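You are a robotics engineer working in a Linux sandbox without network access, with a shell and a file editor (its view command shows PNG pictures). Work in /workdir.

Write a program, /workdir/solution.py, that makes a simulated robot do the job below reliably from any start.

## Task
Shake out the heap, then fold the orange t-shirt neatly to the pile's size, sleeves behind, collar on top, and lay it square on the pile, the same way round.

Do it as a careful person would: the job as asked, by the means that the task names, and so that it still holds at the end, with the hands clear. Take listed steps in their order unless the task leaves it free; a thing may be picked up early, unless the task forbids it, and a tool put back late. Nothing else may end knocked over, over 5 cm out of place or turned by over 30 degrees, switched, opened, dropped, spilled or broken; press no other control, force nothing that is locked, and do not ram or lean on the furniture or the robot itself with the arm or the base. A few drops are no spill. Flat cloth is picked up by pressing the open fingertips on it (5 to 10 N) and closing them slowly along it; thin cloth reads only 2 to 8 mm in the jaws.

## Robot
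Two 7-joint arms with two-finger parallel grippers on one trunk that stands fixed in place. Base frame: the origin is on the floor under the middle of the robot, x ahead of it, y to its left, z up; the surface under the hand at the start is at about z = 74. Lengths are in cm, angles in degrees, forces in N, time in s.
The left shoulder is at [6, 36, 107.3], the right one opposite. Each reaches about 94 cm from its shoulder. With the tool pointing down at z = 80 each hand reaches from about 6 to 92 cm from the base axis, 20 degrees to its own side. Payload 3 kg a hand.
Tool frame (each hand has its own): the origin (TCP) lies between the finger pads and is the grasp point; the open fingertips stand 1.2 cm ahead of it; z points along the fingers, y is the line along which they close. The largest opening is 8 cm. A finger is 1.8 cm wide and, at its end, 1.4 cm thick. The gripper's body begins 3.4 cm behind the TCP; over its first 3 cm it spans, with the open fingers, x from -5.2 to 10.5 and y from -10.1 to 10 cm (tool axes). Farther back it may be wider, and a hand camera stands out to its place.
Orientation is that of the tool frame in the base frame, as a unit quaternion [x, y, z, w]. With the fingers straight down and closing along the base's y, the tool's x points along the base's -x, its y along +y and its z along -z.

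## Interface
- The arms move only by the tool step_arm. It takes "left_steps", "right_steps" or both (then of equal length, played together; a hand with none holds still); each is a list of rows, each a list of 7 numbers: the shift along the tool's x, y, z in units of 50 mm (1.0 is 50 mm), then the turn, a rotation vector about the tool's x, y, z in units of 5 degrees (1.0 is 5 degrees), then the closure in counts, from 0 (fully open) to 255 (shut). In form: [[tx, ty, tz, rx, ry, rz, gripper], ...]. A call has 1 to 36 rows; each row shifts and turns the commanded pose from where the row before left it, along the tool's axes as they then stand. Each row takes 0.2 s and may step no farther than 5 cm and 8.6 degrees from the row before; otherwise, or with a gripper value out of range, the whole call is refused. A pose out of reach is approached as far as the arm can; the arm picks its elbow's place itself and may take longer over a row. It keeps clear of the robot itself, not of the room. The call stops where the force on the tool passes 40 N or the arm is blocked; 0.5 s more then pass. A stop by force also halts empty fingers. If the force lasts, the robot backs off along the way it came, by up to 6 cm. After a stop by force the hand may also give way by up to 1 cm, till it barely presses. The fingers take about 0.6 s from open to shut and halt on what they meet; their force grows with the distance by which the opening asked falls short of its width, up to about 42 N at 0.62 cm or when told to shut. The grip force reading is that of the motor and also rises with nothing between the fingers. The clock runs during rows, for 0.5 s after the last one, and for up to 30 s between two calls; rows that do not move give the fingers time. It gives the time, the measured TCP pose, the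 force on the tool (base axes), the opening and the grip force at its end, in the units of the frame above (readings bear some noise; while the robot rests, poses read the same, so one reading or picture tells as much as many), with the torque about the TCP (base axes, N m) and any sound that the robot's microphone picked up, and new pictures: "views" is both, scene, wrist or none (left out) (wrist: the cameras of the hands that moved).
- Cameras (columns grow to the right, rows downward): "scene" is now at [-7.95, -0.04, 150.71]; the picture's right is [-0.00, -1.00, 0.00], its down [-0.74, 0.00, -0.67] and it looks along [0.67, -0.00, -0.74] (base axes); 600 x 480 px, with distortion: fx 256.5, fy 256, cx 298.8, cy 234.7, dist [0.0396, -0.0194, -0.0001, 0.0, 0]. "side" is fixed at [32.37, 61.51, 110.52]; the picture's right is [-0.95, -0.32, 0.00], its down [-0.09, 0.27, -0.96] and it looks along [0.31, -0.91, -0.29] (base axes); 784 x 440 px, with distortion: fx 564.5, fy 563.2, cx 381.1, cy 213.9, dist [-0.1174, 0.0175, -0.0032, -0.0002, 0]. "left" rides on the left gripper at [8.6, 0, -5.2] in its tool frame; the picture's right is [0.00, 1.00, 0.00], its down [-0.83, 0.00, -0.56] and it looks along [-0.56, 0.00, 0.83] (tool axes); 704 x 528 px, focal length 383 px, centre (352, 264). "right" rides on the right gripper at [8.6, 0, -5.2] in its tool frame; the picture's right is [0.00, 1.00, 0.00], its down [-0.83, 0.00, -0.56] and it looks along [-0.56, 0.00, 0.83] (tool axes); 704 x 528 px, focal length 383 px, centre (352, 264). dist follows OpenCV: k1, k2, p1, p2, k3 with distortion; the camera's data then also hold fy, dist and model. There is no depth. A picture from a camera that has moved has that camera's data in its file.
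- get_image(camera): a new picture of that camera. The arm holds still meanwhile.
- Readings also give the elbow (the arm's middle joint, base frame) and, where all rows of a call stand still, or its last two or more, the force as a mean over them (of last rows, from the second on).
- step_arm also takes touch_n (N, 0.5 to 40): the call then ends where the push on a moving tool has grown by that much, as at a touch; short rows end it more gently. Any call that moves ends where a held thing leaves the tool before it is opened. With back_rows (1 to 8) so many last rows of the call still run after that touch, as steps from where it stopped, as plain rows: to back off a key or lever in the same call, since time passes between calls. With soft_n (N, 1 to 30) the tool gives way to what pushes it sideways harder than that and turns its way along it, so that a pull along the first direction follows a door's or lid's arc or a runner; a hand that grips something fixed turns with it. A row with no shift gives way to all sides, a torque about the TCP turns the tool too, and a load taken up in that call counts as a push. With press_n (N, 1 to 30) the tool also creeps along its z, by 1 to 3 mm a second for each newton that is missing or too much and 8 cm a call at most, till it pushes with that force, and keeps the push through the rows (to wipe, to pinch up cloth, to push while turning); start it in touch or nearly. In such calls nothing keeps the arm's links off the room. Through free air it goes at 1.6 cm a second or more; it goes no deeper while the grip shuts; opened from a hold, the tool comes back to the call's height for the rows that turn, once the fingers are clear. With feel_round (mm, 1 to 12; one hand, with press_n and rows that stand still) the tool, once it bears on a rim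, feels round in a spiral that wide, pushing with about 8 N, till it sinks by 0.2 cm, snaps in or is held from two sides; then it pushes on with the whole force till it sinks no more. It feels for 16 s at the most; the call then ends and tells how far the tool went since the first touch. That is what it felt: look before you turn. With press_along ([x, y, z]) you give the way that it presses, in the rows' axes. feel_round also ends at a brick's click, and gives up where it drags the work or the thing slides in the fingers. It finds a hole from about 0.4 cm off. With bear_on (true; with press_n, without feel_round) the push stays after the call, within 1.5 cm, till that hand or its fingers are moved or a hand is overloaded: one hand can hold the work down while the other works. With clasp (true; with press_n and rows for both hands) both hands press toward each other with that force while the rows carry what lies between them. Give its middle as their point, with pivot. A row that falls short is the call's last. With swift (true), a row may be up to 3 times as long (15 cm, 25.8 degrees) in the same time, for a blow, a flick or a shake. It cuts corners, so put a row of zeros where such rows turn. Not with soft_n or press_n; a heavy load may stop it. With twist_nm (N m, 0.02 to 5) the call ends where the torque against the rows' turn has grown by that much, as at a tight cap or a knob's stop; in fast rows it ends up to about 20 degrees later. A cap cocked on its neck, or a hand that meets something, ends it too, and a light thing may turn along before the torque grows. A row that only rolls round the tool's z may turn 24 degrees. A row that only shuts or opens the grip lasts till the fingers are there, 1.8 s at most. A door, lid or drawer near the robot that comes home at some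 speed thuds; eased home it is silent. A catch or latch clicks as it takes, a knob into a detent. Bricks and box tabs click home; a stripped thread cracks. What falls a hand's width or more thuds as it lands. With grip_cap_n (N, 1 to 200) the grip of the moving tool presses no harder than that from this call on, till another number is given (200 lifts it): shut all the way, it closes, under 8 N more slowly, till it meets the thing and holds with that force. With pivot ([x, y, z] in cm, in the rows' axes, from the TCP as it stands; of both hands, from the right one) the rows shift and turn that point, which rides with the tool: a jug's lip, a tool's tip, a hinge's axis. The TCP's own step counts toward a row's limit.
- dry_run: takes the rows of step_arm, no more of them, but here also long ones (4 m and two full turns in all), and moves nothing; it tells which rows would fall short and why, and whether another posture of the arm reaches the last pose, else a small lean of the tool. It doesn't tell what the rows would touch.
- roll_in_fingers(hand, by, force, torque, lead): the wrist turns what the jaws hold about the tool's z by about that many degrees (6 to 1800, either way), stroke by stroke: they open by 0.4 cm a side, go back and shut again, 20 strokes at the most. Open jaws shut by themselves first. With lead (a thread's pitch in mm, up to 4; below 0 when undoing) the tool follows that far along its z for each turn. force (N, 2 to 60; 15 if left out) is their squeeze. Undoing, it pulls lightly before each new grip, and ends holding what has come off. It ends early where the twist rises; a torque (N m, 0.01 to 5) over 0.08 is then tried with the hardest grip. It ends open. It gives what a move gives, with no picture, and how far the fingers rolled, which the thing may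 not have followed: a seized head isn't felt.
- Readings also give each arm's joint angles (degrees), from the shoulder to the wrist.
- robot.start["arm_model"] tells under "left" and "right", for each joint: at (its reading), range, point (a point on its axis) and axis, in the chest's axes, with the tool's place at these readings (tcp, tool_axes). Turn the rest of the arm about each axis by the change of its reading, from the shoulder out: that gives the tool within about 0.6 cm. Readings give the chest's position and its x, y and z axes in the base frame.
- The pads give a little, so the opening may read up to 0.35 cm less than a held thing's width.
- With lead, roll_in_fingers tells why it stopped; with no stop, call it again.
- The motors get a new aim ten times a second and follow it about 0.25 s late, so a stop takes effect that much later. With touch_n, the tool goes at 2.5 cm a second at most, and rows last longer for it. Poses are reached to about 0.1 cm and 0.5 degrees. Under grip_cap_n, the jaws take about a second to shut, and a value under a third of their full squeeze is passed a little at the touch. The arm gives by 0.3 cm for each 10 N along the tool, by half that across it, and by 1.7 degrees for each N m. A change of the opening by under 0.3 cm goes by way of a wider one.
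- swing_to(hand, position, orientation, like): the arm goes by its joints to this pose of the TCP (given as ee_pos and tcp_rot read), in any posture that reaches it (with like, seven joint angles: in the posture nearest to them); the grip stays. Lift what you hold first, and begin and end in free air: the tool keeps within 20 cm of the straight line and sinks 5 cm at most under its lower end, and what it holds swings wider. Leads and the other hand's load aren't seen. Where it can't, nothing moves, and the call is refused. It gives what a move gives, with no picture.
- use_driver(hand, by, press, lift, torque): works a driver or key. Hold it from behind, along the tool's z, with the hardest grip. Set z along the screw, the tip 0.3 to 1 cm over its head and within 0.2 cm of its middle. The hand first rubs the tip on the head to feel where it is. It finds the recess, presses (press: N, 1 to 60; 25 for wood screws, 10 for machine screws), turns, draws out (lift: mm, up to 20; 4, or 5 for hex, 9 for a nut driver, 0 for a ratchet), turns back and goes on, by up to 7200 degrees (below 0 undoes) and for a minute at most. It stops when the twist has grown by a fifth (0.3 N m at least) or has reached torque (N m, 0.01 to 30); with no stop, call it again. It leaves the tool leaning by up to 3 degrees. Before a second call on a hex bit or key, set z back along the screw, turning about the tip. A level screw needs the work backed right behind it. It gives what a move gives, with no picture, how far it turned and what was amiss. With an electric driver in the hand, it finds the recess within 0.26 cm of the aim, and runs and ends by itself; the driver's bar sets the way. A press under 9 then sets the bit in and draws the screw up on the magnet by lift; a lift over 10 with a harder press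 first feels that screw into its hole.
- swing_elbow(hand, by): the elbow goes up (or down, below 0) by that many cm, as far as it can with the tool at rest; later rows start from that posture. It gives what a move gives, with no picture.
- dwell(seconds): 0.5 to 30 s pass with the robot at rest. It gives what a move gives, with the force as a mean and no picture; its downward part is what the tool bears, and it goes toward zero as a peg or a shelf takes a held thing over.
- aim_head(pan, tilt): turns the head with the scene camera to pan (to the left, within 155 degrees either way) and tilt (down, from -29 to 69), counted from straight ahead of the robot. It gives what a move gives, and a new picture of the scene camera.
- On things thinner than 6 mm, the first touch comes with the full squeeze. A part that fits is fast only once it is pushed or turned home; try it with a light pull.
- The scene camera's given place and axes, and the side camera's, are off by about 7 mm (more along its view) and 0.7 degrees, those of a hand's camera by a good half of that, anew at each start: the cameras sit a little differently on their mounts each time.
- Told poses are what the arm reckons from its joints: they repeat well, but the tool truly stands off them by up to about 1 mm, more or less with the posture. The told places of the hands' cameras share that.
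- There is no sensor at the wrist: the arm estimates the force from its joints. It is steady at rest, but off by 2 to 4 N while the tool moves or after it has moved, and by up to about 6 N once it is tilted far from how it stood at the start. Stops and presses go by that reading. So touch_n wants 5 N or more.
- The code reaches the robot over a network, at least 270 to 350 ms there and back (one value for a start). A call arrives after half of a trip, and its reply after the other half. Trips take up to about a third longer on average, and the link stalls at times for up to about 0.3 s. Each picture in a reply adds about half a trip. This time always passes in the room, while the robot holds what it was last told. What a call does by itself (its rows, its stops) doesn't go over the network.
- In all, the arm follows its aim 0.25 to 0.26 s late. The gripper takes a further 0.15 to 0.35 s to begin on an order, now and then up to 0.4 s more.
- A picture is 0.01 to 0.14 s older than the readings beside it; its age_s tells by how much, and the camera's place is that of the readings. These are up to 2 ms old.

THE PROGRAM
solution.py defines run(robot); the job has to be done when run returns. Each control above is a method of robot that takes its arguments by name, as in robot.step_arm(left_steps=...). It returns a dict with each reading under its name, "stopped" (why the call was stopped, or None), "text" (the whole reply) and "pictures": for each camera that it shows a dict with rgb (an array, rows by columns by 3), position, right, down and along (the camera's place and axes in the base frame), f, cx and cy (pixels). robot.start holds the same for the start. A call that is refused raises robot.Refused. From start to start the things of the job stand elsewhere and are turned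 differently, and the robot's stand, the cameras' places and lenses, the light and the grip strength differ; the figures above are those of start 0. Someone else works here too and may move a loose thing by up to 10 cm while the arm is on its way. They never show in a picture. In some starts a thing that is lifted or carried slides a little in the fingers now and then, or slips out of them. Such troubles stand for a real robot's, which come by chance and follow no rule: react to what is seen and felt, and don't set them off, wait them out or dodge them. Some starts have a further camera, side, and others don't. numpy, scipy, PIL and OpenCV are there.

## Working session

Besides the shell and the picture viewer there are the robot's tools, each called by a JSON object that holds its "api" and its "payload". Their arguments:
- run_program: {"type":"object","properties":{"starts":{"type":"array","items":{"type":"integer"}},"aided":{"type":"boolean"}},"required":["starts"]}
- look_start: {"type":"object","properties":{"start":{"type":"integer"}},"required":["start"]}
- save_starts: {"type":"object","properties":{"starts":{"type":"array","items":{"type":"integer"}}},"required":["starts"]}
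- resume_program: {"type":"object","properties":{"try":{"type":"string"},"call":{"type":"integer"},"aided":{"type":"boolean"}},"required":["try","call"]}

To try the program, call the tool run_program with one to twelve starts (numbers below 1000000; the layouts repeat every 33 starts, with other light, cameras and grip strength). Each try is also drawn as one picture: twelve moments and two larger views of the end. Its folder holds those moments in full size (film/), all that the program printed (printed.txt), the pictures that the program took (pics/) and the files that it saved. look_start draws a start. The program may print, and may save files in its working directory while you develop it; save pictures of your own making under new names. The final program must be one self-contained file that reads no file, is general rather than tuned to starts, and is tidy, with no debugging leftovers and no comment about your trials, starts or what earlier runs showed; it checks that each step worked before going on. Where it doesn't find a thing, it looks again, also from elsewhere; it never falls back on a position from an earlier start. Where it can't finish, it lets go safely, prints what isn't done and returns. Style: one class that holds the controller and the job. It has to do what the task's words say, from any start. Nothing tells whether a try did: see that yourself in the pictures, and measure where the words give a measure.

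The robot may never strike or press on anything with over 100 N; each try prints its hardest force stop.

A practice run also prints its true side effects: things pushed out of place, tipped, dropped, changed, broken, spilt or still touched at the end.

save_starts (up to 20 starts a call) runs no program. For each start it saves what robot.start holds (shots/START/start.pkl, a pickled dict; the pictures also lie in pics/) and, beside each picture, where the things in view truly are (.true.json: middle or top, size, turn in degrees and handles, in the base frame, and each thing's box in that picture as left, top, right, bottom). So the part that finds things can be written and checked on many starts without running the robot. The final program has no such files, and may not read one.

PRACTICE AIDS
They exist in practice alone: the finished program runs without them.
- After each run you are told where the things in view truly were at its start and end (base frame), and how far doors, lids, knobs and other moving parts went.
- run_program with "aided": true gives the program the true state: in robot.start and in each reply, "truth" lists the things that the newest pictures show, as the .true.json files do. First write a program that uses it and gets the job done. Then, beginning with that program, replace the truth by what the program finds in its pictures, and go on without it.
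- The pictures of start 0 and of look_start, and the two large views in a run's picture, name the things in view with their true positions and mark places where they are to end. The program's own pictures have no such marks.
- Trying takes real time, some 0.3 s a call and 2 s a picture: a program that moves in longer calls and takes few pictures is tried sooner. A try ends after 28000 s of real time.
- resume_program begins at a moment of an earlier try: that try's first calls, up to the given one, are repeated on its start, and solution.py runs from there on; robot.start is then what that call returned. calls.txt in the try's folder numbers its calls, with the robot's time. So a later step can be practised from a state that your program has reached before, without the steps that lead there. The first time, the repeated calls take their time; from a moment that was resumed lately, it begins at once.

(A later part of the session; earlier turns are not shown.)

View /workdir/tmp/ov.png

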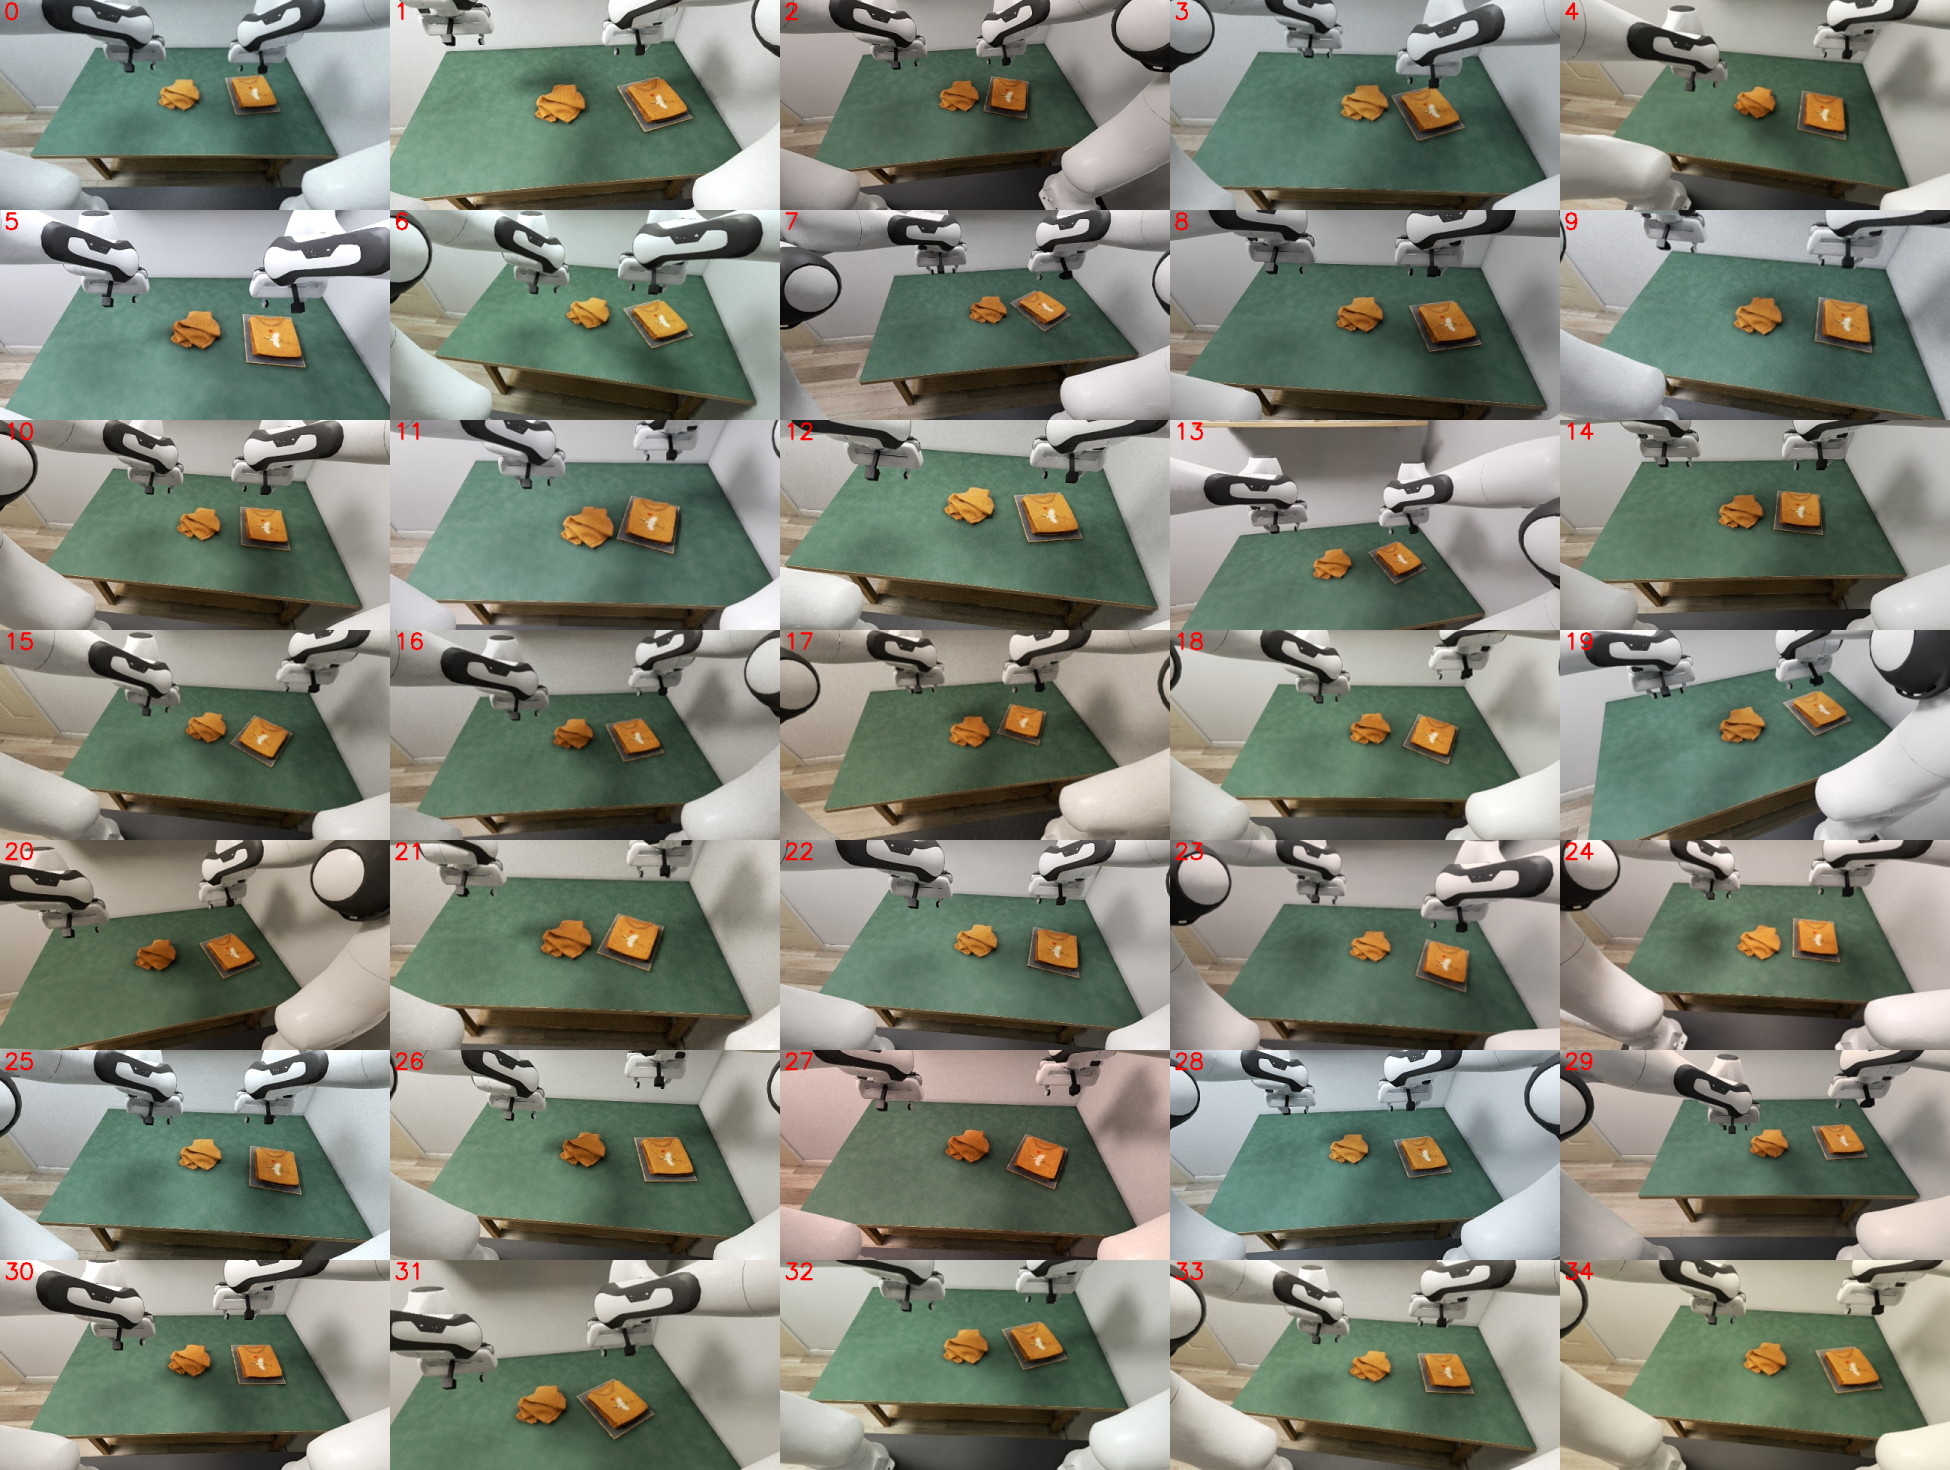

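```bash
cd /workdir && cat > tmp/geo.py <<'E'
import numpy as np,cv2,json,pickle
def project(p,P):
    P=np.asarray(P,float)-np.asarray(p['position'])
    z=P@np.asarray(p['along']); x=P@np.asarray(p['right'])/z; y=P@np.asarray(p['down'])/z
    if 'dist' in p:
        k1,k2,p1,p2,k3=p['dist']; r=np.minimum(x*x+y*y,3); s=1+k1*r+k2*r*r+k3*r**3
        x,y=x*s+2*p1*x*y+p2*(r+2*x*x),y*s+p1*(r+2*y*y)+2*p2*x*y
    u=np.stack([p['f']*x+p['cx'],p.get('fy',p['f'])*y+p['cy']],-1)
    u[z<=0]=-1e4
    return u
def top(p,z=74,x=(20,110),y=(-80,80),s=6):
    X,Y=np.meshgrid(x[1]-np.arange(int((x[1]-x[0])*s))/s,y[1]-np.arange(int((y[1]-y[0])*s))/s,indexing='ij')
    u=project(p,np.stack([X,Y,0*X+z],-1)).astype(np.float32)
    return cv2.remap(p['rgb'],u[...,0],u[...,1],cv2.INTER_CUBIC)
def load(f):
    p=json.load(open(f.replace('.png','.json'))); p['rgb']=cv2.imread(f)[...,::-1].copy(); return p
def save(f,im): cv2.imwrite(f,im[...,::-1] if im.ndim==3 else im)
E
cd tmp; python3 -c "
from geo import *
ims=[]
for s in [0,1,6,7,13,19]:
    d=pickle.load(open(f'../shots/{s}/start.pkl','rb'))
    im=top(d['pictures']['scene'],x=(0,130),y=(-100,100),s=3)
    for x in range(0,130,10): cv2.line(im,(0,(130-x)*3),(600,(130-x)*3),(255,255,255) if x%50==0 else (90,90,90),1)
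    for y in range(-100,100,10): cv2.line(im,((100-y)*3,0),((100-y)*3,390),(255,255,255) if y%50==0 else (90,90,90),1)
    ims.append(im)
save('a.png',np.vstack([np.hstack(ims[:3]),np.hstack(ims[3:])]))
for s in range(35):
    d=pickle.load(open(f'../shots/{s}/start.pkl','rb'))
    print(s,[(c,np.round(p['position']),p['f'],p['rgb'].shape[:2]) for c,p in d['pictures'].items() if c in('scene','side')],[(np.round(d['pictures'][c]['position']-d[c+'_ee_pos'],1),np.round(d['pictures'][c]['along'],2),d['pictures'][c]['f']) for c in ['left']])
d=pickle.load(open(f'../shots/2/start.pkl','rb'));e=pickle.load(open(f'../shots/0/start.pkl','rb'))
save('b.png',np.hstack([cv2.resize(e['pictures']['left']['rgb'][100:380,90:370],None,fx=3,fy=3,interpolation=cv2.INTER_CUBIC),cv2.resize(e['pictures']['right']['rgb'][80:360,100:410],None,fx=3,fy=3,interpolation=cv2.INTER_CUBIC)]))
"; python3 -c "import mujoco;print(mujoco.__version__)"; lscpu | head -20
```

```text
0 [('scene', array([ -8.,  -0., 151.]), 256.5, (480, 600)), ('side', array([ 32.,  62., 111.]), 564.5, (440, 784))] [(array([-8.7,  0. ,  5.3]), array([ 0.56,  0.  , -0.83]), 382.6)]
1 [('scene', array([ -8.,  -1., 151.]), 306.3, (480, 600)), ('side', array([ 14.,  70., 112.]), 564.5, (440, 784))] [(array([-8.7, -0.1,  5.3]), array([ 0.56,  0.  , -0.83]), 382.6)]
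2 [('scene', array([ -8.,  -1., 150.]), 244.3, (480, 600)), ('side', array([ 74.,  61., 109.]), 564.5, (440, 784))] [(array([-8.6,  0.1,  5.4]), array([ 0.56,  0.  , -0.83]), 382.6)]
3 [('scene', array([ -8.,   0., 151.]), 304.9, (480, 600)), ('side', array([ 24.,  62., 110.]), 564.5, (440, 784))] [(array([-8.5, -0.1,  5.3]), array([ 0.56,  0.  , -0.83]), 382.6)]
4 [('scene', array([ -8.,   1., 151.]), 246.5, (480, 600)), ('side', array([ 91.,  61., 118.]), 564.5, (440, 784))] [(array([-8.7,  0. ,  5.3]), array([ 0.56, -0.  , -0.83]), 382.6)]
5 [('scene', array([ -7.,   0., 152.]), 310.9, (480, 600)), ('side', array([ 12.,  55., 123.]), 564.5, (440, 784))] [(array([-8.6,  0.1,  5.3]), array([ 0.56, -0.  , -0.83]), 382.6)]
6 [('scene', array([ -8.,   1., 151.]), 278.0, (480, 600)), ('side', array([ 32.,  70., 108.]), 564.5, (440, 784))] [(array([-8.6, -0.1,  5.4]), array([ 0.56,  0.  , -0.83]), 382.6)]
7 [('scene', array([ -8.,  -1., 151.]), 252.3, (480, 600)), ('side', array([ 33.,  47., 111.]), 564.5, (440, 784))] [(array([-8.7,  0.1,  5.4]), array([ 0.56,  0.  , -0.83]), 382.6)]
8 [('scene', array([ -8.,   1., 151.]), 309.8, (480, 600)), ('side', array([ 87.,  68., 119.]), 564.5, (440, 784))] [(array([-8.5,  0.1,  5.4]), array([ 0.56,  0.  , -0.83]), 382.6)]
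9 [('scene', array([ -8.,   1., 151.]), 289.0, (480, 600)), ('side', array([ 19.,  78., 114.]), 564.5, (440, 784))] [(array([-8.7,  0. ,  5.3]), array([ 0.56, -0.  , -0.83]), 382.6)]
10 [('scene', array([ -8.,   1., 151.]), 273.6, (480, 600)), ('side', array([ 29.,  64., 103.]), 564.5, (440, 784))] [(array([-8.6, -0.1,  5.4]), array([ 0.56,  0.  , -0.83]), 382.6)]
11 [('scene', array([ -8.,   0., 151.]), 316.3, (480, 600)), ('side', array([ 82.,  95., 122.]), 564.5, (440, 784))] [(array([-8.6, -0.1,  5.3]), array([ 0.56,  0.  , -0.83]), 382.6)]
12 [('scene', array([ -8.,   1., 151.]), 317.7, (480, 600)), ('side', array([ 94., 102., 125.]), 564.5, (440, 784))] [(array([-8.7, -0.1,  5.4]), array([ 0.56,  0.  , -0.83]), 382.6)]
13 [('scene', array([ -7.,  -2., 153.]), 242.5, (480, 600)), ('side', array([ 76.,  60., 118.]), 564.5, (440, 784))] [(array([-8.6,  0.1,  5.4]), array([ 0.56,  0.  , -0.83]), 382.6)]
14 [('scene', array([ -8.,  -0., 151.]), 281.7, (480, 600)), ('side', array([ 87., 102., 120.]), 564.5, (440, 784))] [(array([-8.6, -0.1,  5.3]), array([ 0.56, -0.  , -0.83]), 382.6)]
15 [('scene', array([ -8.,   1., 151.]), 251.3, (480, 600)), ('side', array([  9.,  52., 122.]), 564.5, (440, 784))] [(array([-8.7, -0. ,  5.4]), array([ 0.56, -0.  , -0.83]), 382.6)]
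16 [('scene', array([ -8.,  -0., 151.]), 251.1, (480, 600)), ('side', array([ 15.,  56., 110.]), 564.5, (440, 784))] [(array([-8.7, -0.1,  5.4]), array([ 0.56, -0.  , -0.83]), 382.6)]
17 [('scene', array([ -8.,  -1., 151.]), 251.3, (480, 600)), ('side', array([  8.,  74., 136.]), 564.5, (440, 784))] [(array([-8.7, -0. ,  5.3]), array([ 0.56,  0.  , -0.83]), 382.6)]
18 [('scene', array([ -8.,   0., 151.]), 253.6, (480, 600)), ('side', array([ 75.,  95., 115.]), 564.5, (440, 784))] [(array([-8.6,  0. ,  5.3]), array([ 0.56,  0.  , -0.83]), 382.6)]
19 [('scene', array([ -8.,  -3., 151.]), 306.0, (480, 600)), ('side', array([ 96.,  36., 106.]), 564.5, (440, 784))] [(array([-8.5, -0.1,  5.4]), array([ 0.56, -0.  , -0.83]), 382.6)]
20 [('scene', array([ -8.,  -2., 151.]), 245.6, (480, 600)), ('side', array([ 54.,  74., 111.]), 564.5, (440, 784))] [(array([-8.7,  0.1,  5.3]), array([ 0.56,  0.  , -0.83]), 382.6)]
21 [('scene', array([ -8.,   0., 151.]), 315.1, (480, 600)), ('side', array([ 19.,  72., 124.]), 564.5, (440, 784))] [(array([-8.5, -0.1,  5.2]), array([ 0.56,  0.  , -0.83]), 382.6)]
22 [('scene', array([ -8.,   1., 151.]), 264.2, (480, 600)), ('side', array([ 39.,  68., 115.]), 564.5, (440, 784))] [(array([-8.7, -0.1,  5.3]), array([ 0.56, -0.  , -0.83]), 382.6)]
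23 [('scene', array([ -8.,   1., 151.]), 256.4, (480, 600)), ('side', array([ 19.,  63., 110.]), 564.5, (440, 784))] [(array([-8.6,  0.1,  5.3]), array([ 0.56, -0.  , -0.83]), 382.6)]
24 [('scene', array([ -8.,   0., 150.]), 254.2, (480, 600)), ('side', array([ 27.,  63., 115.]), 564.5, (440, 784))] [(array([-8.5, -0.1,  5.4]), array([ 0.56,  0.  , -0.83]), 382.6)]
25 [('scene', array([ -8.,   0., 151.]), 276.4, (480, 600)), ('side', array([ 14., -50., 115.]), 564.5, (440, 784))] [(array([-8.6, -0.1,  5.3]), array([ 0.56, -0.  , -0.83]), 382.6)]
26 [('scene', array([ -8.,   1., 151.]), 280.9, (480, 600)), ('side', array([  5.,  66., 105.]), 564.5, (440, 784))] [(array([-8.7, -0.1,  5.3]), array([ 0.56, -0.  , -0.83]), 382.6)]
27 [('scene', array([ -8.,   0., 151.]), 275.6, (480, 600)), ('side', array([ 14.,  68., 112.]), 564.5, (440, 784))] [(array([-8.7, -0.1,  5.4]), array([ 0.56,  0.  , -0.83]), 382.6)]
28 [('scene', array([ -8.,  -1., 151.]), 253.0, (480, 600)), ('side', array([ 16.,  59., 120.]), 564.5, (440, 784))] [(array([-8.8, -0. ,  5.4]), array([ 0.56, -0.  , -0.83]), 382.6)]
29 [('scene', array([ -8.,   0., 151.]), 242.9, (480, 600)), ('side', array([ 57.,  90., 113.]), 564.5, (440, 784))] [(array([-8.6, -0.1,  5.4]), array([ 0.56,  0.  , -0.83]), 382.6)]
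30 [('scene', array([ -8.,  -0., 151.]), 260.4, (480, 600)), ('side', array([ 91.,  52., 118.]), 564.5, (440, 784))] [(array([-8.6, -0.1,  5.3]), array([ 0.56, -0.  , -0.83]), 382.6)]
31 [('scene', array([ -7.,  -1., 152.]), 306.6, (480, 600)), ('side', array([  5.,  54., 120.]), 564.5, (440, 784))] [(array([-8.7, -0. ,  5.3]), array([ 0.56,  0.  , -0.83]), 382.6)]
32 [('scene', array([ -8.,   0., 150.]), 275.5, (480, 600)), ('side', array([ 15.,  54., 113.]), 564.5, (440, 784))] [(array([-8.7,  0.1,  5.3]), array([ 0.56, -0.  , -0.83]), 382.6)]
33 [('scene', array([ -8.,   1., 151.]), 253.1, (480, 600)), ('side', array([ 44.,  72., 112.]), 564.5, (440, 784))] [(array([-8.5, -0.1,  5.4]), array([ 0.56,  0.  , -0.83]), 382.6)]
34 [('scene', array([ -8.,   1., 151.]), 263.1, (480, 600)), ('side', array([ 12.,  56., 119.]), 564.5, (440, 784))] [(array([-8.7,  0.1,  5.3]), array([ 0.56,  0.  , -0.83]), 382.6)]
3.10.0bash: lscpu: command not found
```

View /workdir/tmp/a.png

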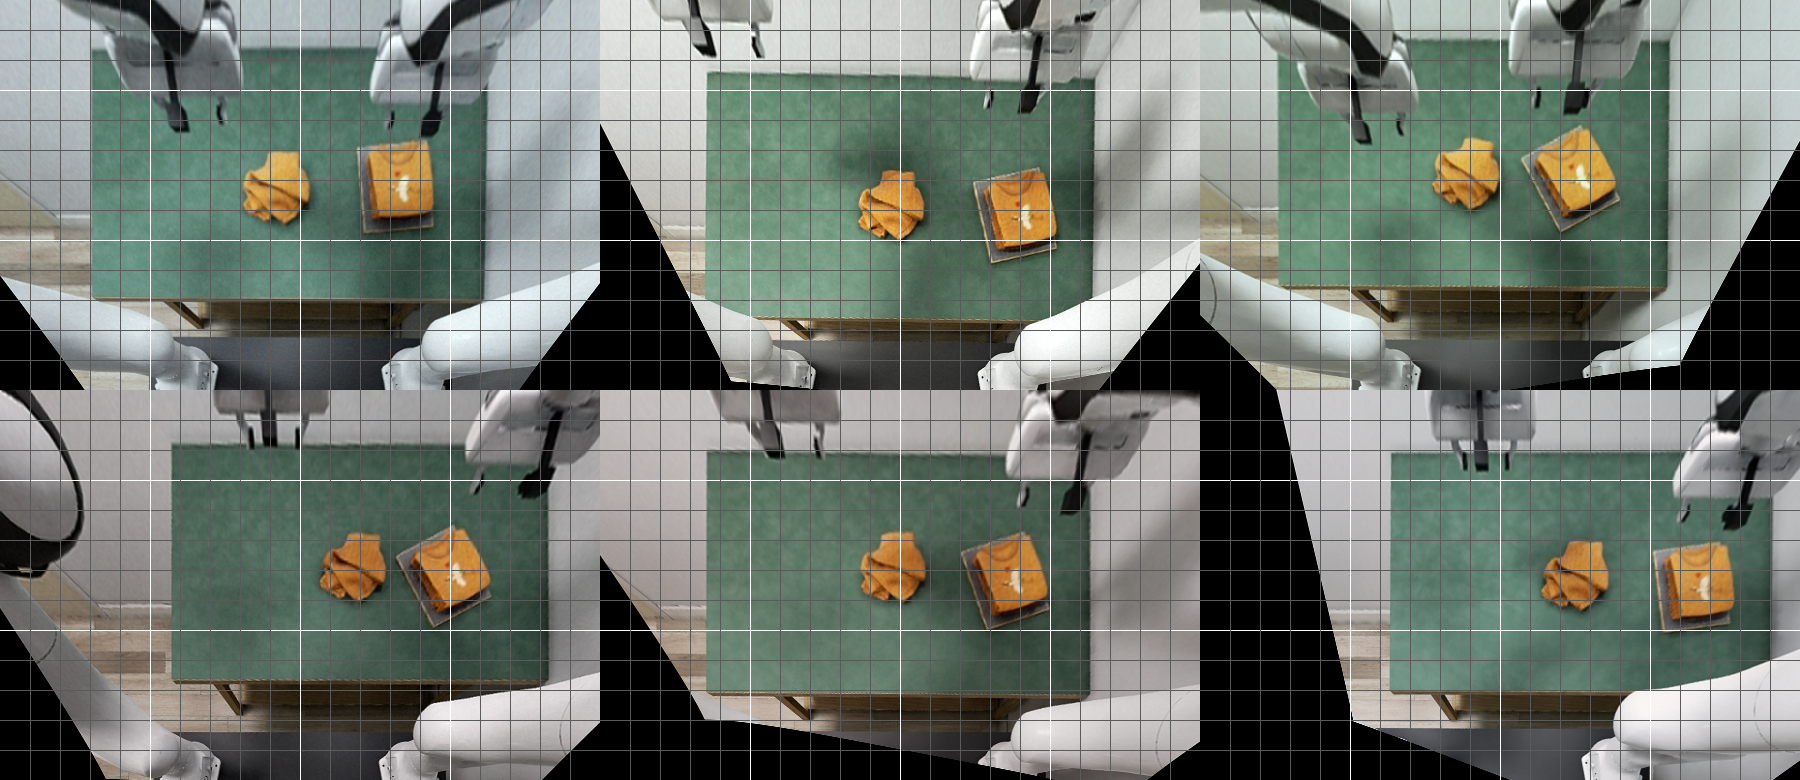

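View /workdir/tmp/b.png

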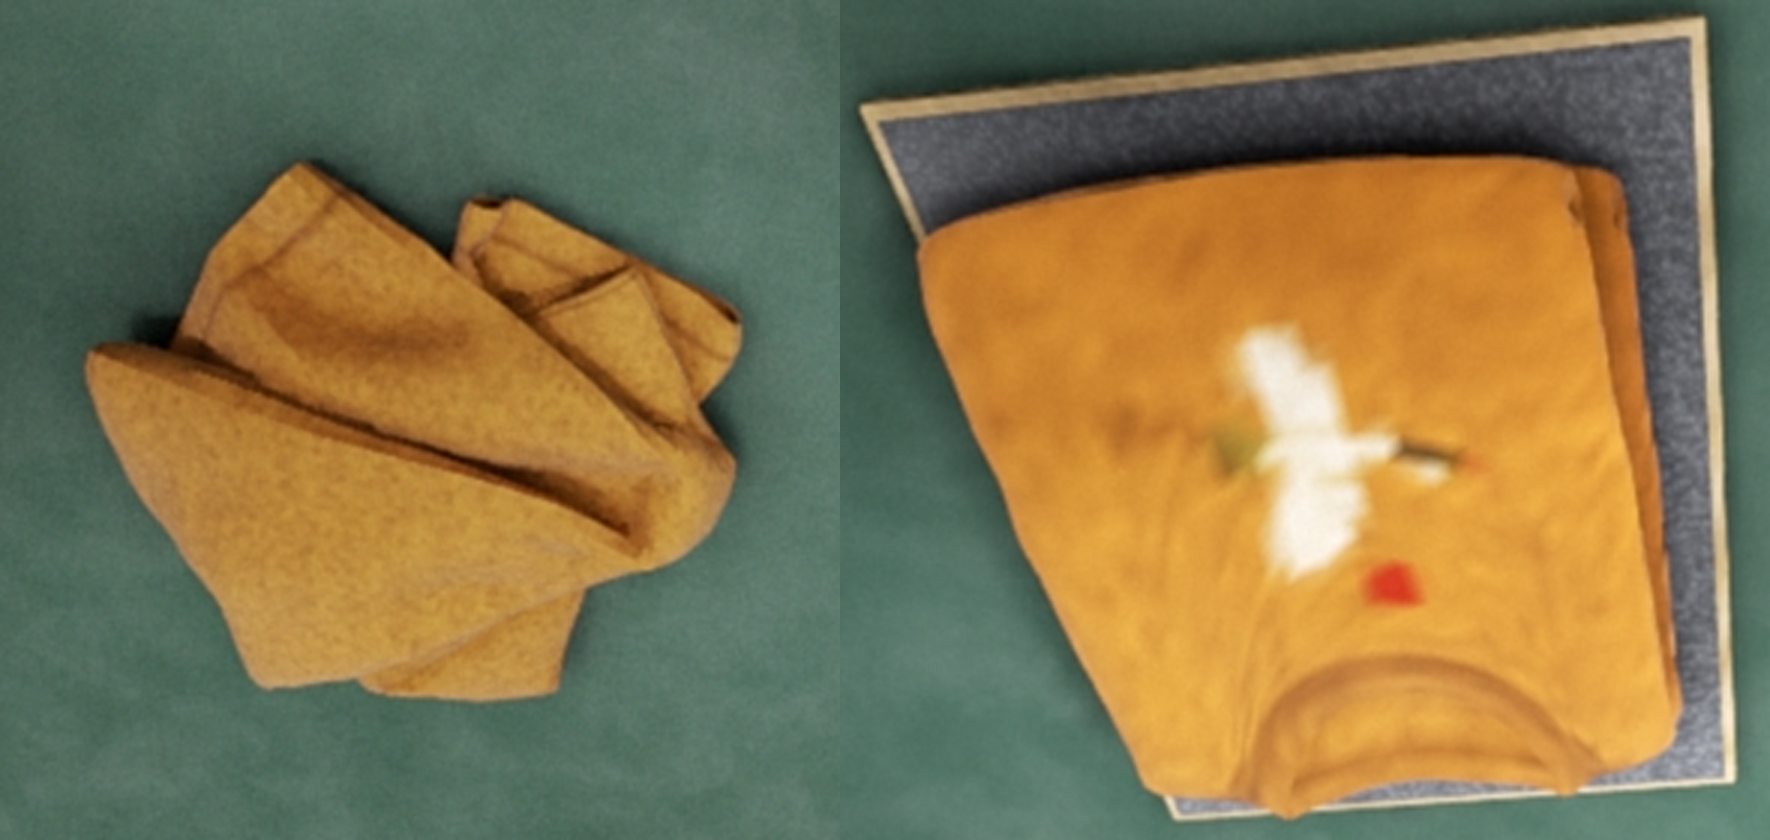

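```bash
cd /workdir && mkdir -p dev && cat > dev/base.py <<'E'
import time, pickle
import numpy as np, cv2
from scipy.spatial.transform import Rotation as Rot

OPEN, SHUT = 0, 255
HANDS = ("left", "right")

def down(yaw=0.0, pitch=0.0, roll=0.0):
    """fingers down, turned by yaw about z; pitch>0 points the fingers ahead, roll>0 to the left (before yaw)"""
    return Rot.from_euler("z", yaw, degrees=True)*Rot.from_euler("y", -pitch, degrees=True)*Rot.from_euler("x", roll, degrees=True)*Rot.from_quat([0,1,0,0])

class Base:
    def __init__(s, robot):
        s.robot = robot; s.r = robot.start
        s.grip = {h: (SHUT if s.r[h+"_finger_gap"] < 2.0 else int(round(255*(1-s.r[h+"_finger_gap"]/8)))) for h in HANDS}
        s.grip = {h: max(0,g) for h,g in s.grip.items()}
        s.t0 = time.time(); s.n=0
    def pos(s, h): return np.array(s.r[h+"_ee_pos"], float)
    def rot(s, h): return Rot.from_quat(s.r[h+"_tcp_rot"])
    def log(s, tag=""):
        r = s.r; s.n+=1
        print(f"#{s.n} [{time.time()-s.t0:.0f}s t={r['time']}] {tag}", "stop:",r["stopped"], *[f"| {h[0]} {r[h+'_ee_pos']} F{r[h+'_force']} gap {r[h+'_finger_gap']}" for h in HANDS])
        if r.get("pictures"): s.truth()
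    def truth(s):
        t = s.r.get("truth")
        if isinstance(t, dict): t = t.get("things")
        for x in t or []:
            if "own_corners" in x:
                print("     ", {k:v for k,v in x.items() if k not in ("name","box")}); return x
    def move(s, left=None, right=None, step=4.5, turn=8.0, hold=0, tag="", **kw):
        """left/right: list of (pos, rot, grip) waypoints; None keeps"""
        ways = {h: ([w] if isinstance(w, tuple) else w) for h, w in zip(HANDS, (left, right)) if w is not None}
        cur = {h: (s.pos(h), s.rot(h), s.grip[h]) for h in ways}
        rows = {h: [] for h in ways}
        for i in range(max(map(len, ways.values()))):
            goal = {}; n = 1
            for h, w in ways.items():
                g = tuple(w[min(i, len(w)-1)]) + (None,)*3
                goal[h] = tuple(c if v is None else v for c, v in zip(cur[h], g))
                if g[3]: n = max(n, g[3])
                else: n = max(n, np.ceil(np.linalg.norm(np.array(goal[h][0])-cur[h][0])/step), np.ceil(np.degrees((cur[h][1].inv()*goal[h][1]).magnitude())/turn))
            n = int(n)
            for h in ways:
                p, R, g = cur[h]; d = (np.array(goal[h][0], float)-p)/n; w = (R.inv()*goal[h][1]).as_rotvec()/n
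                for k in range(n):
                    rows[h].append([*map(float, R.inv().apply(d)/5), *map(float, np.degrees(w)/5), int(round(g+(goal[h][2]-g)*(k+1)/n))])
                    R = R*Rot.from_rotvec(w)
                cur[h] = (np.array(goal[h][0], float), goal[h][1], goal[h][2])
        for h in ways: rows[h] += [[0]*6+[cur[h][2]]]*hold
        N = len(next(iter(rows.values()))); views = kw.pop("views", None)
        for a in range(0, N, 36):
            if views and a+36 >= N: kw["views"] = views
            s.r = s.robot.step_arm(**{h+"_steps": rows[h][a:a+36] for h in ways}, **kw)
            for h in ways: s.grip[h] = rows[h][a:a+36][-1][6]
            s.log(tag)
            if s.r["stopped"]: break
        return s.r
    def go(s, h, *w, **kw): return s.move(**{h: list(w)}, **kw)
    def pic(s, cam):
        s.r = s.robot.get_image(camera=cam); s.log("pic "+cam); return s.r["pictures"][cam]
E
cat > dev/e1.py <<'E'
def run(robot):
    b=Base(robot); t=b.truth(); c=np.array(t['centre'])
    p=c+[-8,-2,0]
    b.move(left=([p[0],p[1],84],down(0),60),right=([45,-35,110],down(0)))
    b.go('left',([p[0],p[1],74],),touch_n=6,step=1,views='both')
    print(b.r['text'])
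    b.go('left',(None,None,255,8),press_n=7,hold=2,views='both')
    print(b.r['text'])
    b.go('left',([p[0],p[1],100],),views='both')
    b.pic('side')
    b.go('left',([55,10,135],down(-60,80)),views='both')
    print(b.r['text'])
    b.pic('side')
    b.r=robot.aim_head(pan=5,tilt=35); b.log()
    b.go('right',([45,-25,105],down(70,55)),views='both')
    print(b.r['text'])
E
cat dev/base.py dev/e1.py > solution.py
```

```text
(no output)
```

{"api": "run_program", "payload": {"starts": [0], "aided": true}}

```text
start 0: the program crashed; ended at 20 s after 5 calls; force stops 0; side effects: class tee is still touched; picture: runs/003_start0/film.png
truly, at the start (base frame, cm): orange painting t-shirt middle [63.2, 6.9, 76.2], its own corners (two of the hem, then the upper outer ends) [[58.2, 4.5, 74.3], [63.6, 7.5, 74.2], [66.6, 0.8, 74.1], [58.5, 18.3, 74.2]], the middle of its top edge [67.7, 10.5, 74.2], 22% lying open; folded orange t-shirt middle [63.5, -30.5, 78.1], turned -83.0 degrees; folded orange t-shirt middle [64.6, -29.6, 76.0], turned -86.0 degrees; shirt pile board middle [63.9, -30.0, 74.5], turned -85.0 degrees
truly, at the end (base frame, cm): orange painting t-shirt middle [62.0, 5.1, 82.7], its own corners (two of the hem, then the upper outer ends) [[57.9, 4.6, 97.7], [51.7, -3.2, 89.9], [66.6, 0.8, 74.1], [57.0, 17.7, 74.1]], the middle of its top edge [67.6, 10.4, 74.3], 22% lying open; folded orange t-shirt middle [63.5, -30.5, 78.1], turned -83.0 degrees; folded orange t-shirt middle [64.6, -29.6, 76.0], turned -86.0 degrees; shirt pile board middle [63.9, -30.0, 74.5], turned -85.0 degrees
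46s t=16.3]  stop: None | l [55.18, 4.94, 75.58] F[2.0, 0.2, 7.4] gap 0.81 | r [44.94, -34.95, 109.96] F[-1.6, 0.8, -0.4] gap 8.0
      {'centre': [63.0, 6.7, 76.1], 'corners': [[52.2, 4.4, 75.7], [63.7, -2.6, 75.4], [73.7, 10.3, 75.1], [57.0, 18.2, 74.4]], 'top_z': 80.6, 'own_corners': [[58.3, 4.7, 74.1], [63.6, 7.5, 74.2], [66.6, 0.8, 74.1], [58.2, 18.1, 74.2]], 'lies_open': 0.21, 'neck': [67.7, 10.5, 74.2]}
time: 16.3
left_ee_pos: [55.18, 4.94, 75.58]
left_tcp_rot: [0.001, 1.0, -0.002, 0.002]
left_force: [2.0, 0.2, 7.4]
left_mean force: [0.49, 0.45, 6.83]
left_moment: [0.23, 0.24, 0.3]
left_finger_gap: 0.81
left_gripper_force: 10.3
left_joint angles: [24.2, 37.4, 7.3, 117.9, -10.3, 25.1, 39.2]
left_elbow: [29.01, 24.48, 127.4]
right_ee_pos: [44.94, -34.95, 109.96]
right_tcp_rot: [-0.001, 1.0, 0.002, 0.001]
right_force: [-1.6, 0.8, -0.4]
right_mean force: [-0.68, 0.98, -0.99]
right_moment: [-0.18, -0.23, 0.03]
right_finger_gap: 8.0
right_gripper_force: 0.0
right_joint angles: [4.4, -29.3, -2.6, 143.5, -1.2, 65.7, 2.5]
right_elbow: [-2.19, -37.01, 138.91]
left joints allow a turn about the tool's z of: [280.0, -120.0]
chest position: [-0.02, 0.01, 107.31]
chest axes: [[1.0, 0.0, 0.0001], [0.0, 1.0, 0.0], [-0.0001, 0.0, 1.0]]
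head pan, tilt: [-0.3, 47.7]
#4 [62s t=19.4]  stop: None | l [55.27, 4.64, 99.68] F[0.9, -1.1, -0.1] gap 0.78 | r [44.95, -34.95, 109.96] F[-0.7, 1.2, -0.1] gap 8.0
      {'centre': [62.0, 5.1, 82.7], 'corners': [[50.9, -2.4, 89.9], [67.4, -2.2, 79.0], [73.7, 10.2, 75.1], [55.8, 17.7, 74.2]], 'top_z': 100.9, 'own_corners': [[57.9, 4.7, 97.7], [51.7, -3.2, 89.9], [66.6, 0.8, 74.1], [57.0, 17.7, 74.1]], 'lies_open': 0.22, 'neck': [67.6, 10.4, 74.3]}
Traceback (most recent call last):
  File "solution.py", line 70, in run
    b.pic('side')
    ~~~~~^^^^^^^^
  File "solution.py", line 60, in pic
    s.r = s.robot.get_image(camera=cam); s.log("pic "+cam); return s.r["pictures"][cam]
                                         ~~~~~^^^^^^^^^^^^
  File "solution.py", line 22, in log
    print(f"#{s.n} [{time.time()-s.t0:.0f}s t={r['time']}] {tag}", "stop:",r["stopped"], *[f"| {h[0]} {r[h+'_ee_pos']} F{r[h+'_force']} gap {r[h+'_finger_gap']}" for h in HANDS])
                                               ~^^^^^^^^
KeyError: 'time'
```

```bash
cd /workdir && ls -R runs/003_start0; cat runs/003_start0/printed.txt | head -40; cat runs/003_start0/calls.txt | cut -c1-200
```

```text
runs/003_start0:
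calls.txt
film
film.png
pics
printed.txt
solution.py

runs/003_start0/film:
00_0s.png
01_0s.png
02_7s.png
03_7s.png
04_7s.png
05_16s.png
06_16s.png
07_19s.png
08_19s.png
09_19s.png
10_20s.png
11_20s.png

runs/003_start0/pics:
000_left.json
000_left.png
000_right.json
000_right.png
000_scene.json
000_scene.png
000_side.json
000_side.png
002_left.json
002_left.png
002_scene.json
002_scene.png
003_left.json
003_left.png
003_scene.json
003_scene.png
004_left.json
004_left.png
004_scene.json
004_scene.png
005_side.json
005_side.png
      {'centre': [63.2, 6.9, 76.2], 'corners': [[52.2, 4.9, 75.5], [63.8, -2.6, 75.7], [73.8, 10.3, 75.0], [57.4, 18.4, 74.5]], 'top_z': 80.5, 'own_corners': [[58.2, 4.5, 74.3], [63.6, 7.5, 74.2], [66.6, 0.8, 74.1], [58.5, 18.3, 74.2]], 'lies_open': 0.22, 'neck': [67.7, 10.5, 74.2]}
#1 [1s t=2.7]  stop: None | l [55.26, 5.0, 84.06] F[-1.1, -1.6, 0.4] gap 6.09 | r [44.95, -34.95, 109.96] F[0.0, -1.1, -0.7] gap 8.0
#2 [9s t=7.2]  stop: stopped in row 10 (left hand): the force on the tool changed by as much as was asked; the commanded pose now lies on the row's line, as far along as the tool got | l [55.17, 4.86, 75.81] F[0.7, -1.1, 2.3] gap 6.09 | r [44.93, -34.96, 109.96] F[-1.4, -0.1, -1.4] gap 8.0
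      {'centre': [63.2, 6.9, 76.1], 'corners': [[52.3, 5.0, 74.5], [65.6, -2.0, 75.1], [73.8, 10.3, 75.1], [57.4, 18.4, 74.5]], 'top_z': 80.5, 'own_corners': [[58.2, 4.5, 74.2], [63.6, 7.5, 74.2], [66.6, 0.8, 74.1], [58.5, 18.3, 74.1]], 'lies_open': 0.22, 'neck': [67.7, 10.5, 74.2]}
time: 7.2
left_ee_pos: [55.17, 4.86, 75.81]
left_tcp_rot: [0.003, 1.0, 0.001, 0.002]
left_force: [0.7, -1.1, 2.3]
left_moment: [0.08, 0.13, 0.15]
left_finger_gap: 6.09
left_gripper_force: 0.0
left_joint angles: [24.4, 37.1, 7.2, 117.8, -10.4, 25.6, 39.3]
left_elbow: [28.91, 24.51, 127.6]
right_ee_pos: [44.93, -34.96, 109.96]
right_tcp_rot: [-0.001, 1.0, 0.002, 0.001]
right_force: [-1.4, -0.1, -1.4]
right_moment: [-0.08, -0.24, 0.01]
right_finger_gap: 8.0
right_gripper_force: 0.2
right_joint angles: [4.4, -29.3, -2.6, 143.5, -1.2, 65.7, 2.5]
right_elbow: [-2.19, -37.01, 138.91]
left joints allow a turn about the tool's z of: [280.0, -120.0]
chest position: [-0.02, 0.01, 107.31]
chest axes: [[1.0, 0.0, 0.0001], [0.0, 1.0, 0.0], [-0.0001, 0.0, 1.0]]
head pan, tilt: [-0.3, 47.7]
stopped in row 10 (left hand): the force on the tool changed by as much as was asked; the commanded pose now lies on the row's line, as far along as the tool got
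#3 [46s t=16.3]  stop: None | l [55.18, 4.94, 75.58] F[2.0, 0.2, 7.4] gap 0.81 | r [44.94, -34.95, 109.96] F[-1.6, 0.8, -0.4] gap 8.0
      {'centre': [63.0, 6.7, 76.1], 'corners': [[52.2, 4.4, 75.7], [63.7, -2.6, 75.4], [73.7, 10.3, 75.1], [57.0, 18.2, 74.4]], 'top_z': 80.6, 'own_corners': [[58.3, 4.7, 74.1], [63.6, 7.5, 74.2], [66.6, 0.8, 74.1], [58.2, 18.1, 74.2]], 'lies_open': 0.21, 'neck': [67.7, 10.5, 74.2]}
time: 16.3
left_ee_pos: [55.18, 4.94, 75.58]
left_tcp_rot: [0.001, 1.0, -0.002, 0.002]
left_force: [2.0, 0.2, 7.4]
left_mean force: [0.49, 0.45, 6.83]
left_moment: [0.23, 0.24, 0.3]
left_finger_gap: 0.81
left_gripper_force: 10.3
left_joint angles: [24.2, 37.4, 7.3, 117.9, -10.3, 25.1, 39.2]
left_elbow: [29.01, 24.48, 127.4]
right_ee_pos: [44.94, -34.95, 109.96]
right_tcp_rot: [-0.001, 1.0, 0.002, 0.001]
1 2.7 s step_arm
2 7.2 s step_arm
3 16.3 s step_arm
4 19.4 s step_arm
5 20.0 s get_image
```

View /workdir/runs/003_start0/film.png

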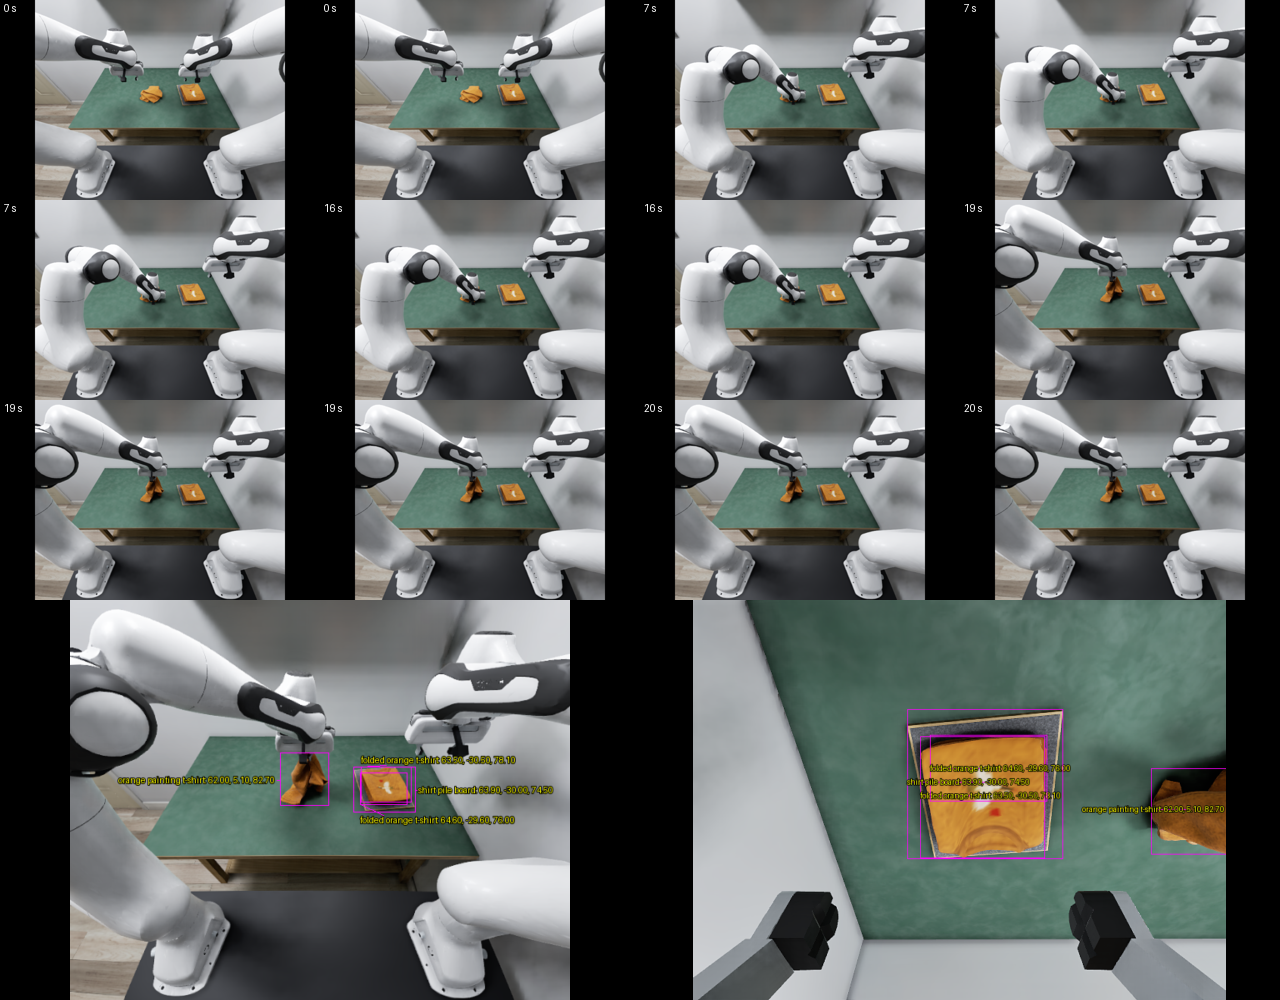

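```bash
cd /workdir && python3 - <<'E'
s=open('dev/base.py').read()
s=s.replace('''s.r = s.robot.get_image(camera=cam); s.log("pic "+cam); return s.r["pictures"][cam]''','''s.r = {**s.r, **s.robot.get_image(camera=cam)}; s.log("pic "+cam); return s.r["pictures"][cam]''')
open('dev/base.py','w').write(s)
E
cat > dev/e1.py <<'E'
def run(robot):
    b=Base(robot)
    b.go('left',([55,12,138],down(-60,80)),views='both')
    print(b.r['text'])
    b.pic('side')
    b.r=robot.aim_head(pan=5,tilt=35); b.log()
    b.go('right',([45,-25,105],down(70,55)),views='both')
    print(b.r['text'])
E
cat dev/base.py dev/e1.py > solution.py
cat > tmp/m.py <<'E'
import sys,cv2,numpy as np,glob,os
# montage: m.py cols width files...
cols=int(sys.argv[1]); W=int(sys.argv[2]); fs=sys.argv[3:]
ims=[]
H=int(W*.78)
for f in fs:
    im=cv2.imread(f); s=min(W/im.shape[1],H/im.shape[0]); im=cv2.resize(im,None,fx=s,fy=s,interpolation=cv2.INTER_AREA if s<1 else cv2.INTER_CUBIC)
    c=np.zeros((H,W,3),np.uint8); c[:im.shape[0],:im.shape[1]]=im[:H,:W]
    cv2.putText(c,f.replace('runs/','').replace('pics/','').replace('.png','')[-36:],(3,14),0,.45,(255,0,255),1); ims.append(c)
while len(ims)%cols: ims.append(ims[0]*0)
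cv2.imwrite(os.environ.get('O','/workdir/tmp/m.png'),np.vstack([np.hstack(ims[i:i+cols]) for i in range(0,len(ims),cols)]))
E
```

```text
(no output)
```

{"api": "resume_program", "payload": {"try": "003_start0", "call": 4, "aided": true}}

```text
start 0: the program ran to its end; ended at 30 s after 4 calls; force stops 0; side effects: class tee is still touched; picture: runs/004_start0/film.png
truly, at the start (base frame, cm): orange painting t-shirt middle [63.2, 6.9, 76.2], its own corners (two of the hem, then the upper outer ends) [[58.2, 4.5, 74.3], [63.6, 7.5, 74.2], [66.6, 0.8, 74.1], [58.5, 18.3, 74.2]], the middle of its top edge [67.7, 10.5, 74.2], 22% lying open; folded orange t-shirt middle [63.5, -30.5, 78.1], turned -83.0 degrees; folded orange t-shirt middle [64.6, -29.6, 76.0], turned -86.0 degrees; shirt pile board middle [63.9, -30.0, 74.5], turned -85.0 degrees
truly, at the end (base frame, cm): orange painting t-shirt middle [57.3, 8.7, 120.9], its own corners (two of the hem, then the upper outer ends) [[56.5, 9.2, 139.0], [47.1, 4.2, 130.9], [56.0, 1.5, 105.3], [53.3, 5.7, 107.2]], the middle of its top edge [58.6, 10.8, 103.6], 11% lying open; folded orange t-shirt middle [63.5, -30.5, 78.1], turned -83.0 degrees; folded orange t-shirt middle [64.6, -29.6, 76.0], turned -86.0 degrees; shirt pile board middle [63.9, -30.0, 74.5], turned -85.0 degrees
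0001, 1.0]]
head pan, tilt: [-0.3, 47.7]
#2 [23s t=23.1] pic side stop: None | l [54.85, 11.82, 138.02] F[-2.5, 0.0, -2.6] gap 0.78 | r [44.94, -34.97, 109.95] F[0.0, 0.9, -1.4] gap 8.0
      {'centre': [57.4, 8.9, 120.9], 'corners': [[46.6, 5.5, 130.9], [54.7, 0.3, 114.2], [64.6, 10.5, 105.1], [61.1, 15.3, 105.9]], 'top_z': 141.1, 'own_corners': [[56.5, 9.3, 139.1], [47.1, 4.5, 130.9], [56.1, 1.6, 105.3], [53.3, 6.1, 107.2]], 'lies_open': 0.11, 'neck': [58.7, 11.1, 103.6]}
#3 [29s t=25.4]  stop: None | l [54.87, 11.86, 137.98] F[-2.1, -0.5, -1.8] gap 0.78 | r [44.95, -34.96, 109.96] F[0.8, 0.4, -0.8] gap 8.0
      {'centre': [57.5, 8.7, 121.0], 'corners': [[46.7, 5.4, 130.9], [55.1, 0.1, 114.3], [64.7, 10.4, 105.1], [61.0, 15.0, 105.8]], 'top_z': 141.1, 'own_corners': [[56.5, 9.3, 139.1], [47.2, 4.4, 131.0], [56.5, 1.3, 105.4], [53.7, 5.4, 107.3]], 'lies_open': 0.11, 'neck': [58.8, 10.6, 103.6]}
#4 [45s t=29.5]  stop: stopped in row 9 (right hand): the arm was blocked (forearm on something outside); the commanded pose is now the measured one | l [54.83, 11.74, 137.92] F[-2.3, -0.3, -0.1] gap 0.78 | r [45.05, -28.52, 106.39] F[1.6, 0.6, -1.1] gap 8.0
      {'centre': [57.2, 8.5, 120.9], 'corners': [[46.5, 5.4, 130.9], [55.1, -0.3, 106.9], [64.4, 10.1, 105.0], [60.8, 14.8, 105.7]], 'top_z': 141.1, 'own_corners': [[56.5, 9.2, 139.0], [47.0, 4.3, 130.9], [55.8, 0.9, 105.5], [53.5, 5.3, 107.3]], 'lies_open': 0.11, 'neck': [58.4, 10.5, 103.5]}
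time: 29.5
left_ee_pos: [54.83, 11.74, 137.92]
left_tcp_rot: [0.381, 0.665, -0.32, 0.558]
left_force: [-2.3, -0.3, -0.1]
left_moment: [-0.26, -0.36, 0.47]
left_finger_gap: 0.78
left_gripper_force: 9.5
left_joint angles: [59.9, -31.2, -28.7, 125.8, 67.9, 22.6, -86.0]
left_elbow: [4.31, 46.8, 138.1]
right_ee_pos: [45.05, -28.52, 106.39]
right_tcp_rot: [-0.365, 0.871, 0.188, 0.27]
right_force: [1.6, 0.6, -1.1]
right_moment: [0.01, 0.21, 0.06]
right_finger_gap: 8.0
right_gripper_force: 0.1
right_joint angles: [30.1, -40.1, -27.5, 163.0, 24.5, 31.5, -59.3]
right_elbow: [-4.8, -46.69, 136.19]
right joints allow a turn about the tool's z of: [200.0, -210.0]
the right forearm leant on something, up to 49 N
chest position: [-0.01, -0.01, 107.31]
chest axes: [[1.0, 0.0, 0.0], [0.0, 1.0, 0.0001], [0.0, -0.0001, 1.0]]
head pan, tilt: [5.0, 35.0]
hardest press of base, trunk or arm so far: 49 N
stops so far: 1
stopped in row 9 (right hand): the arm was blocked (forearm on something outside); the commanded pose is now the measured one
```

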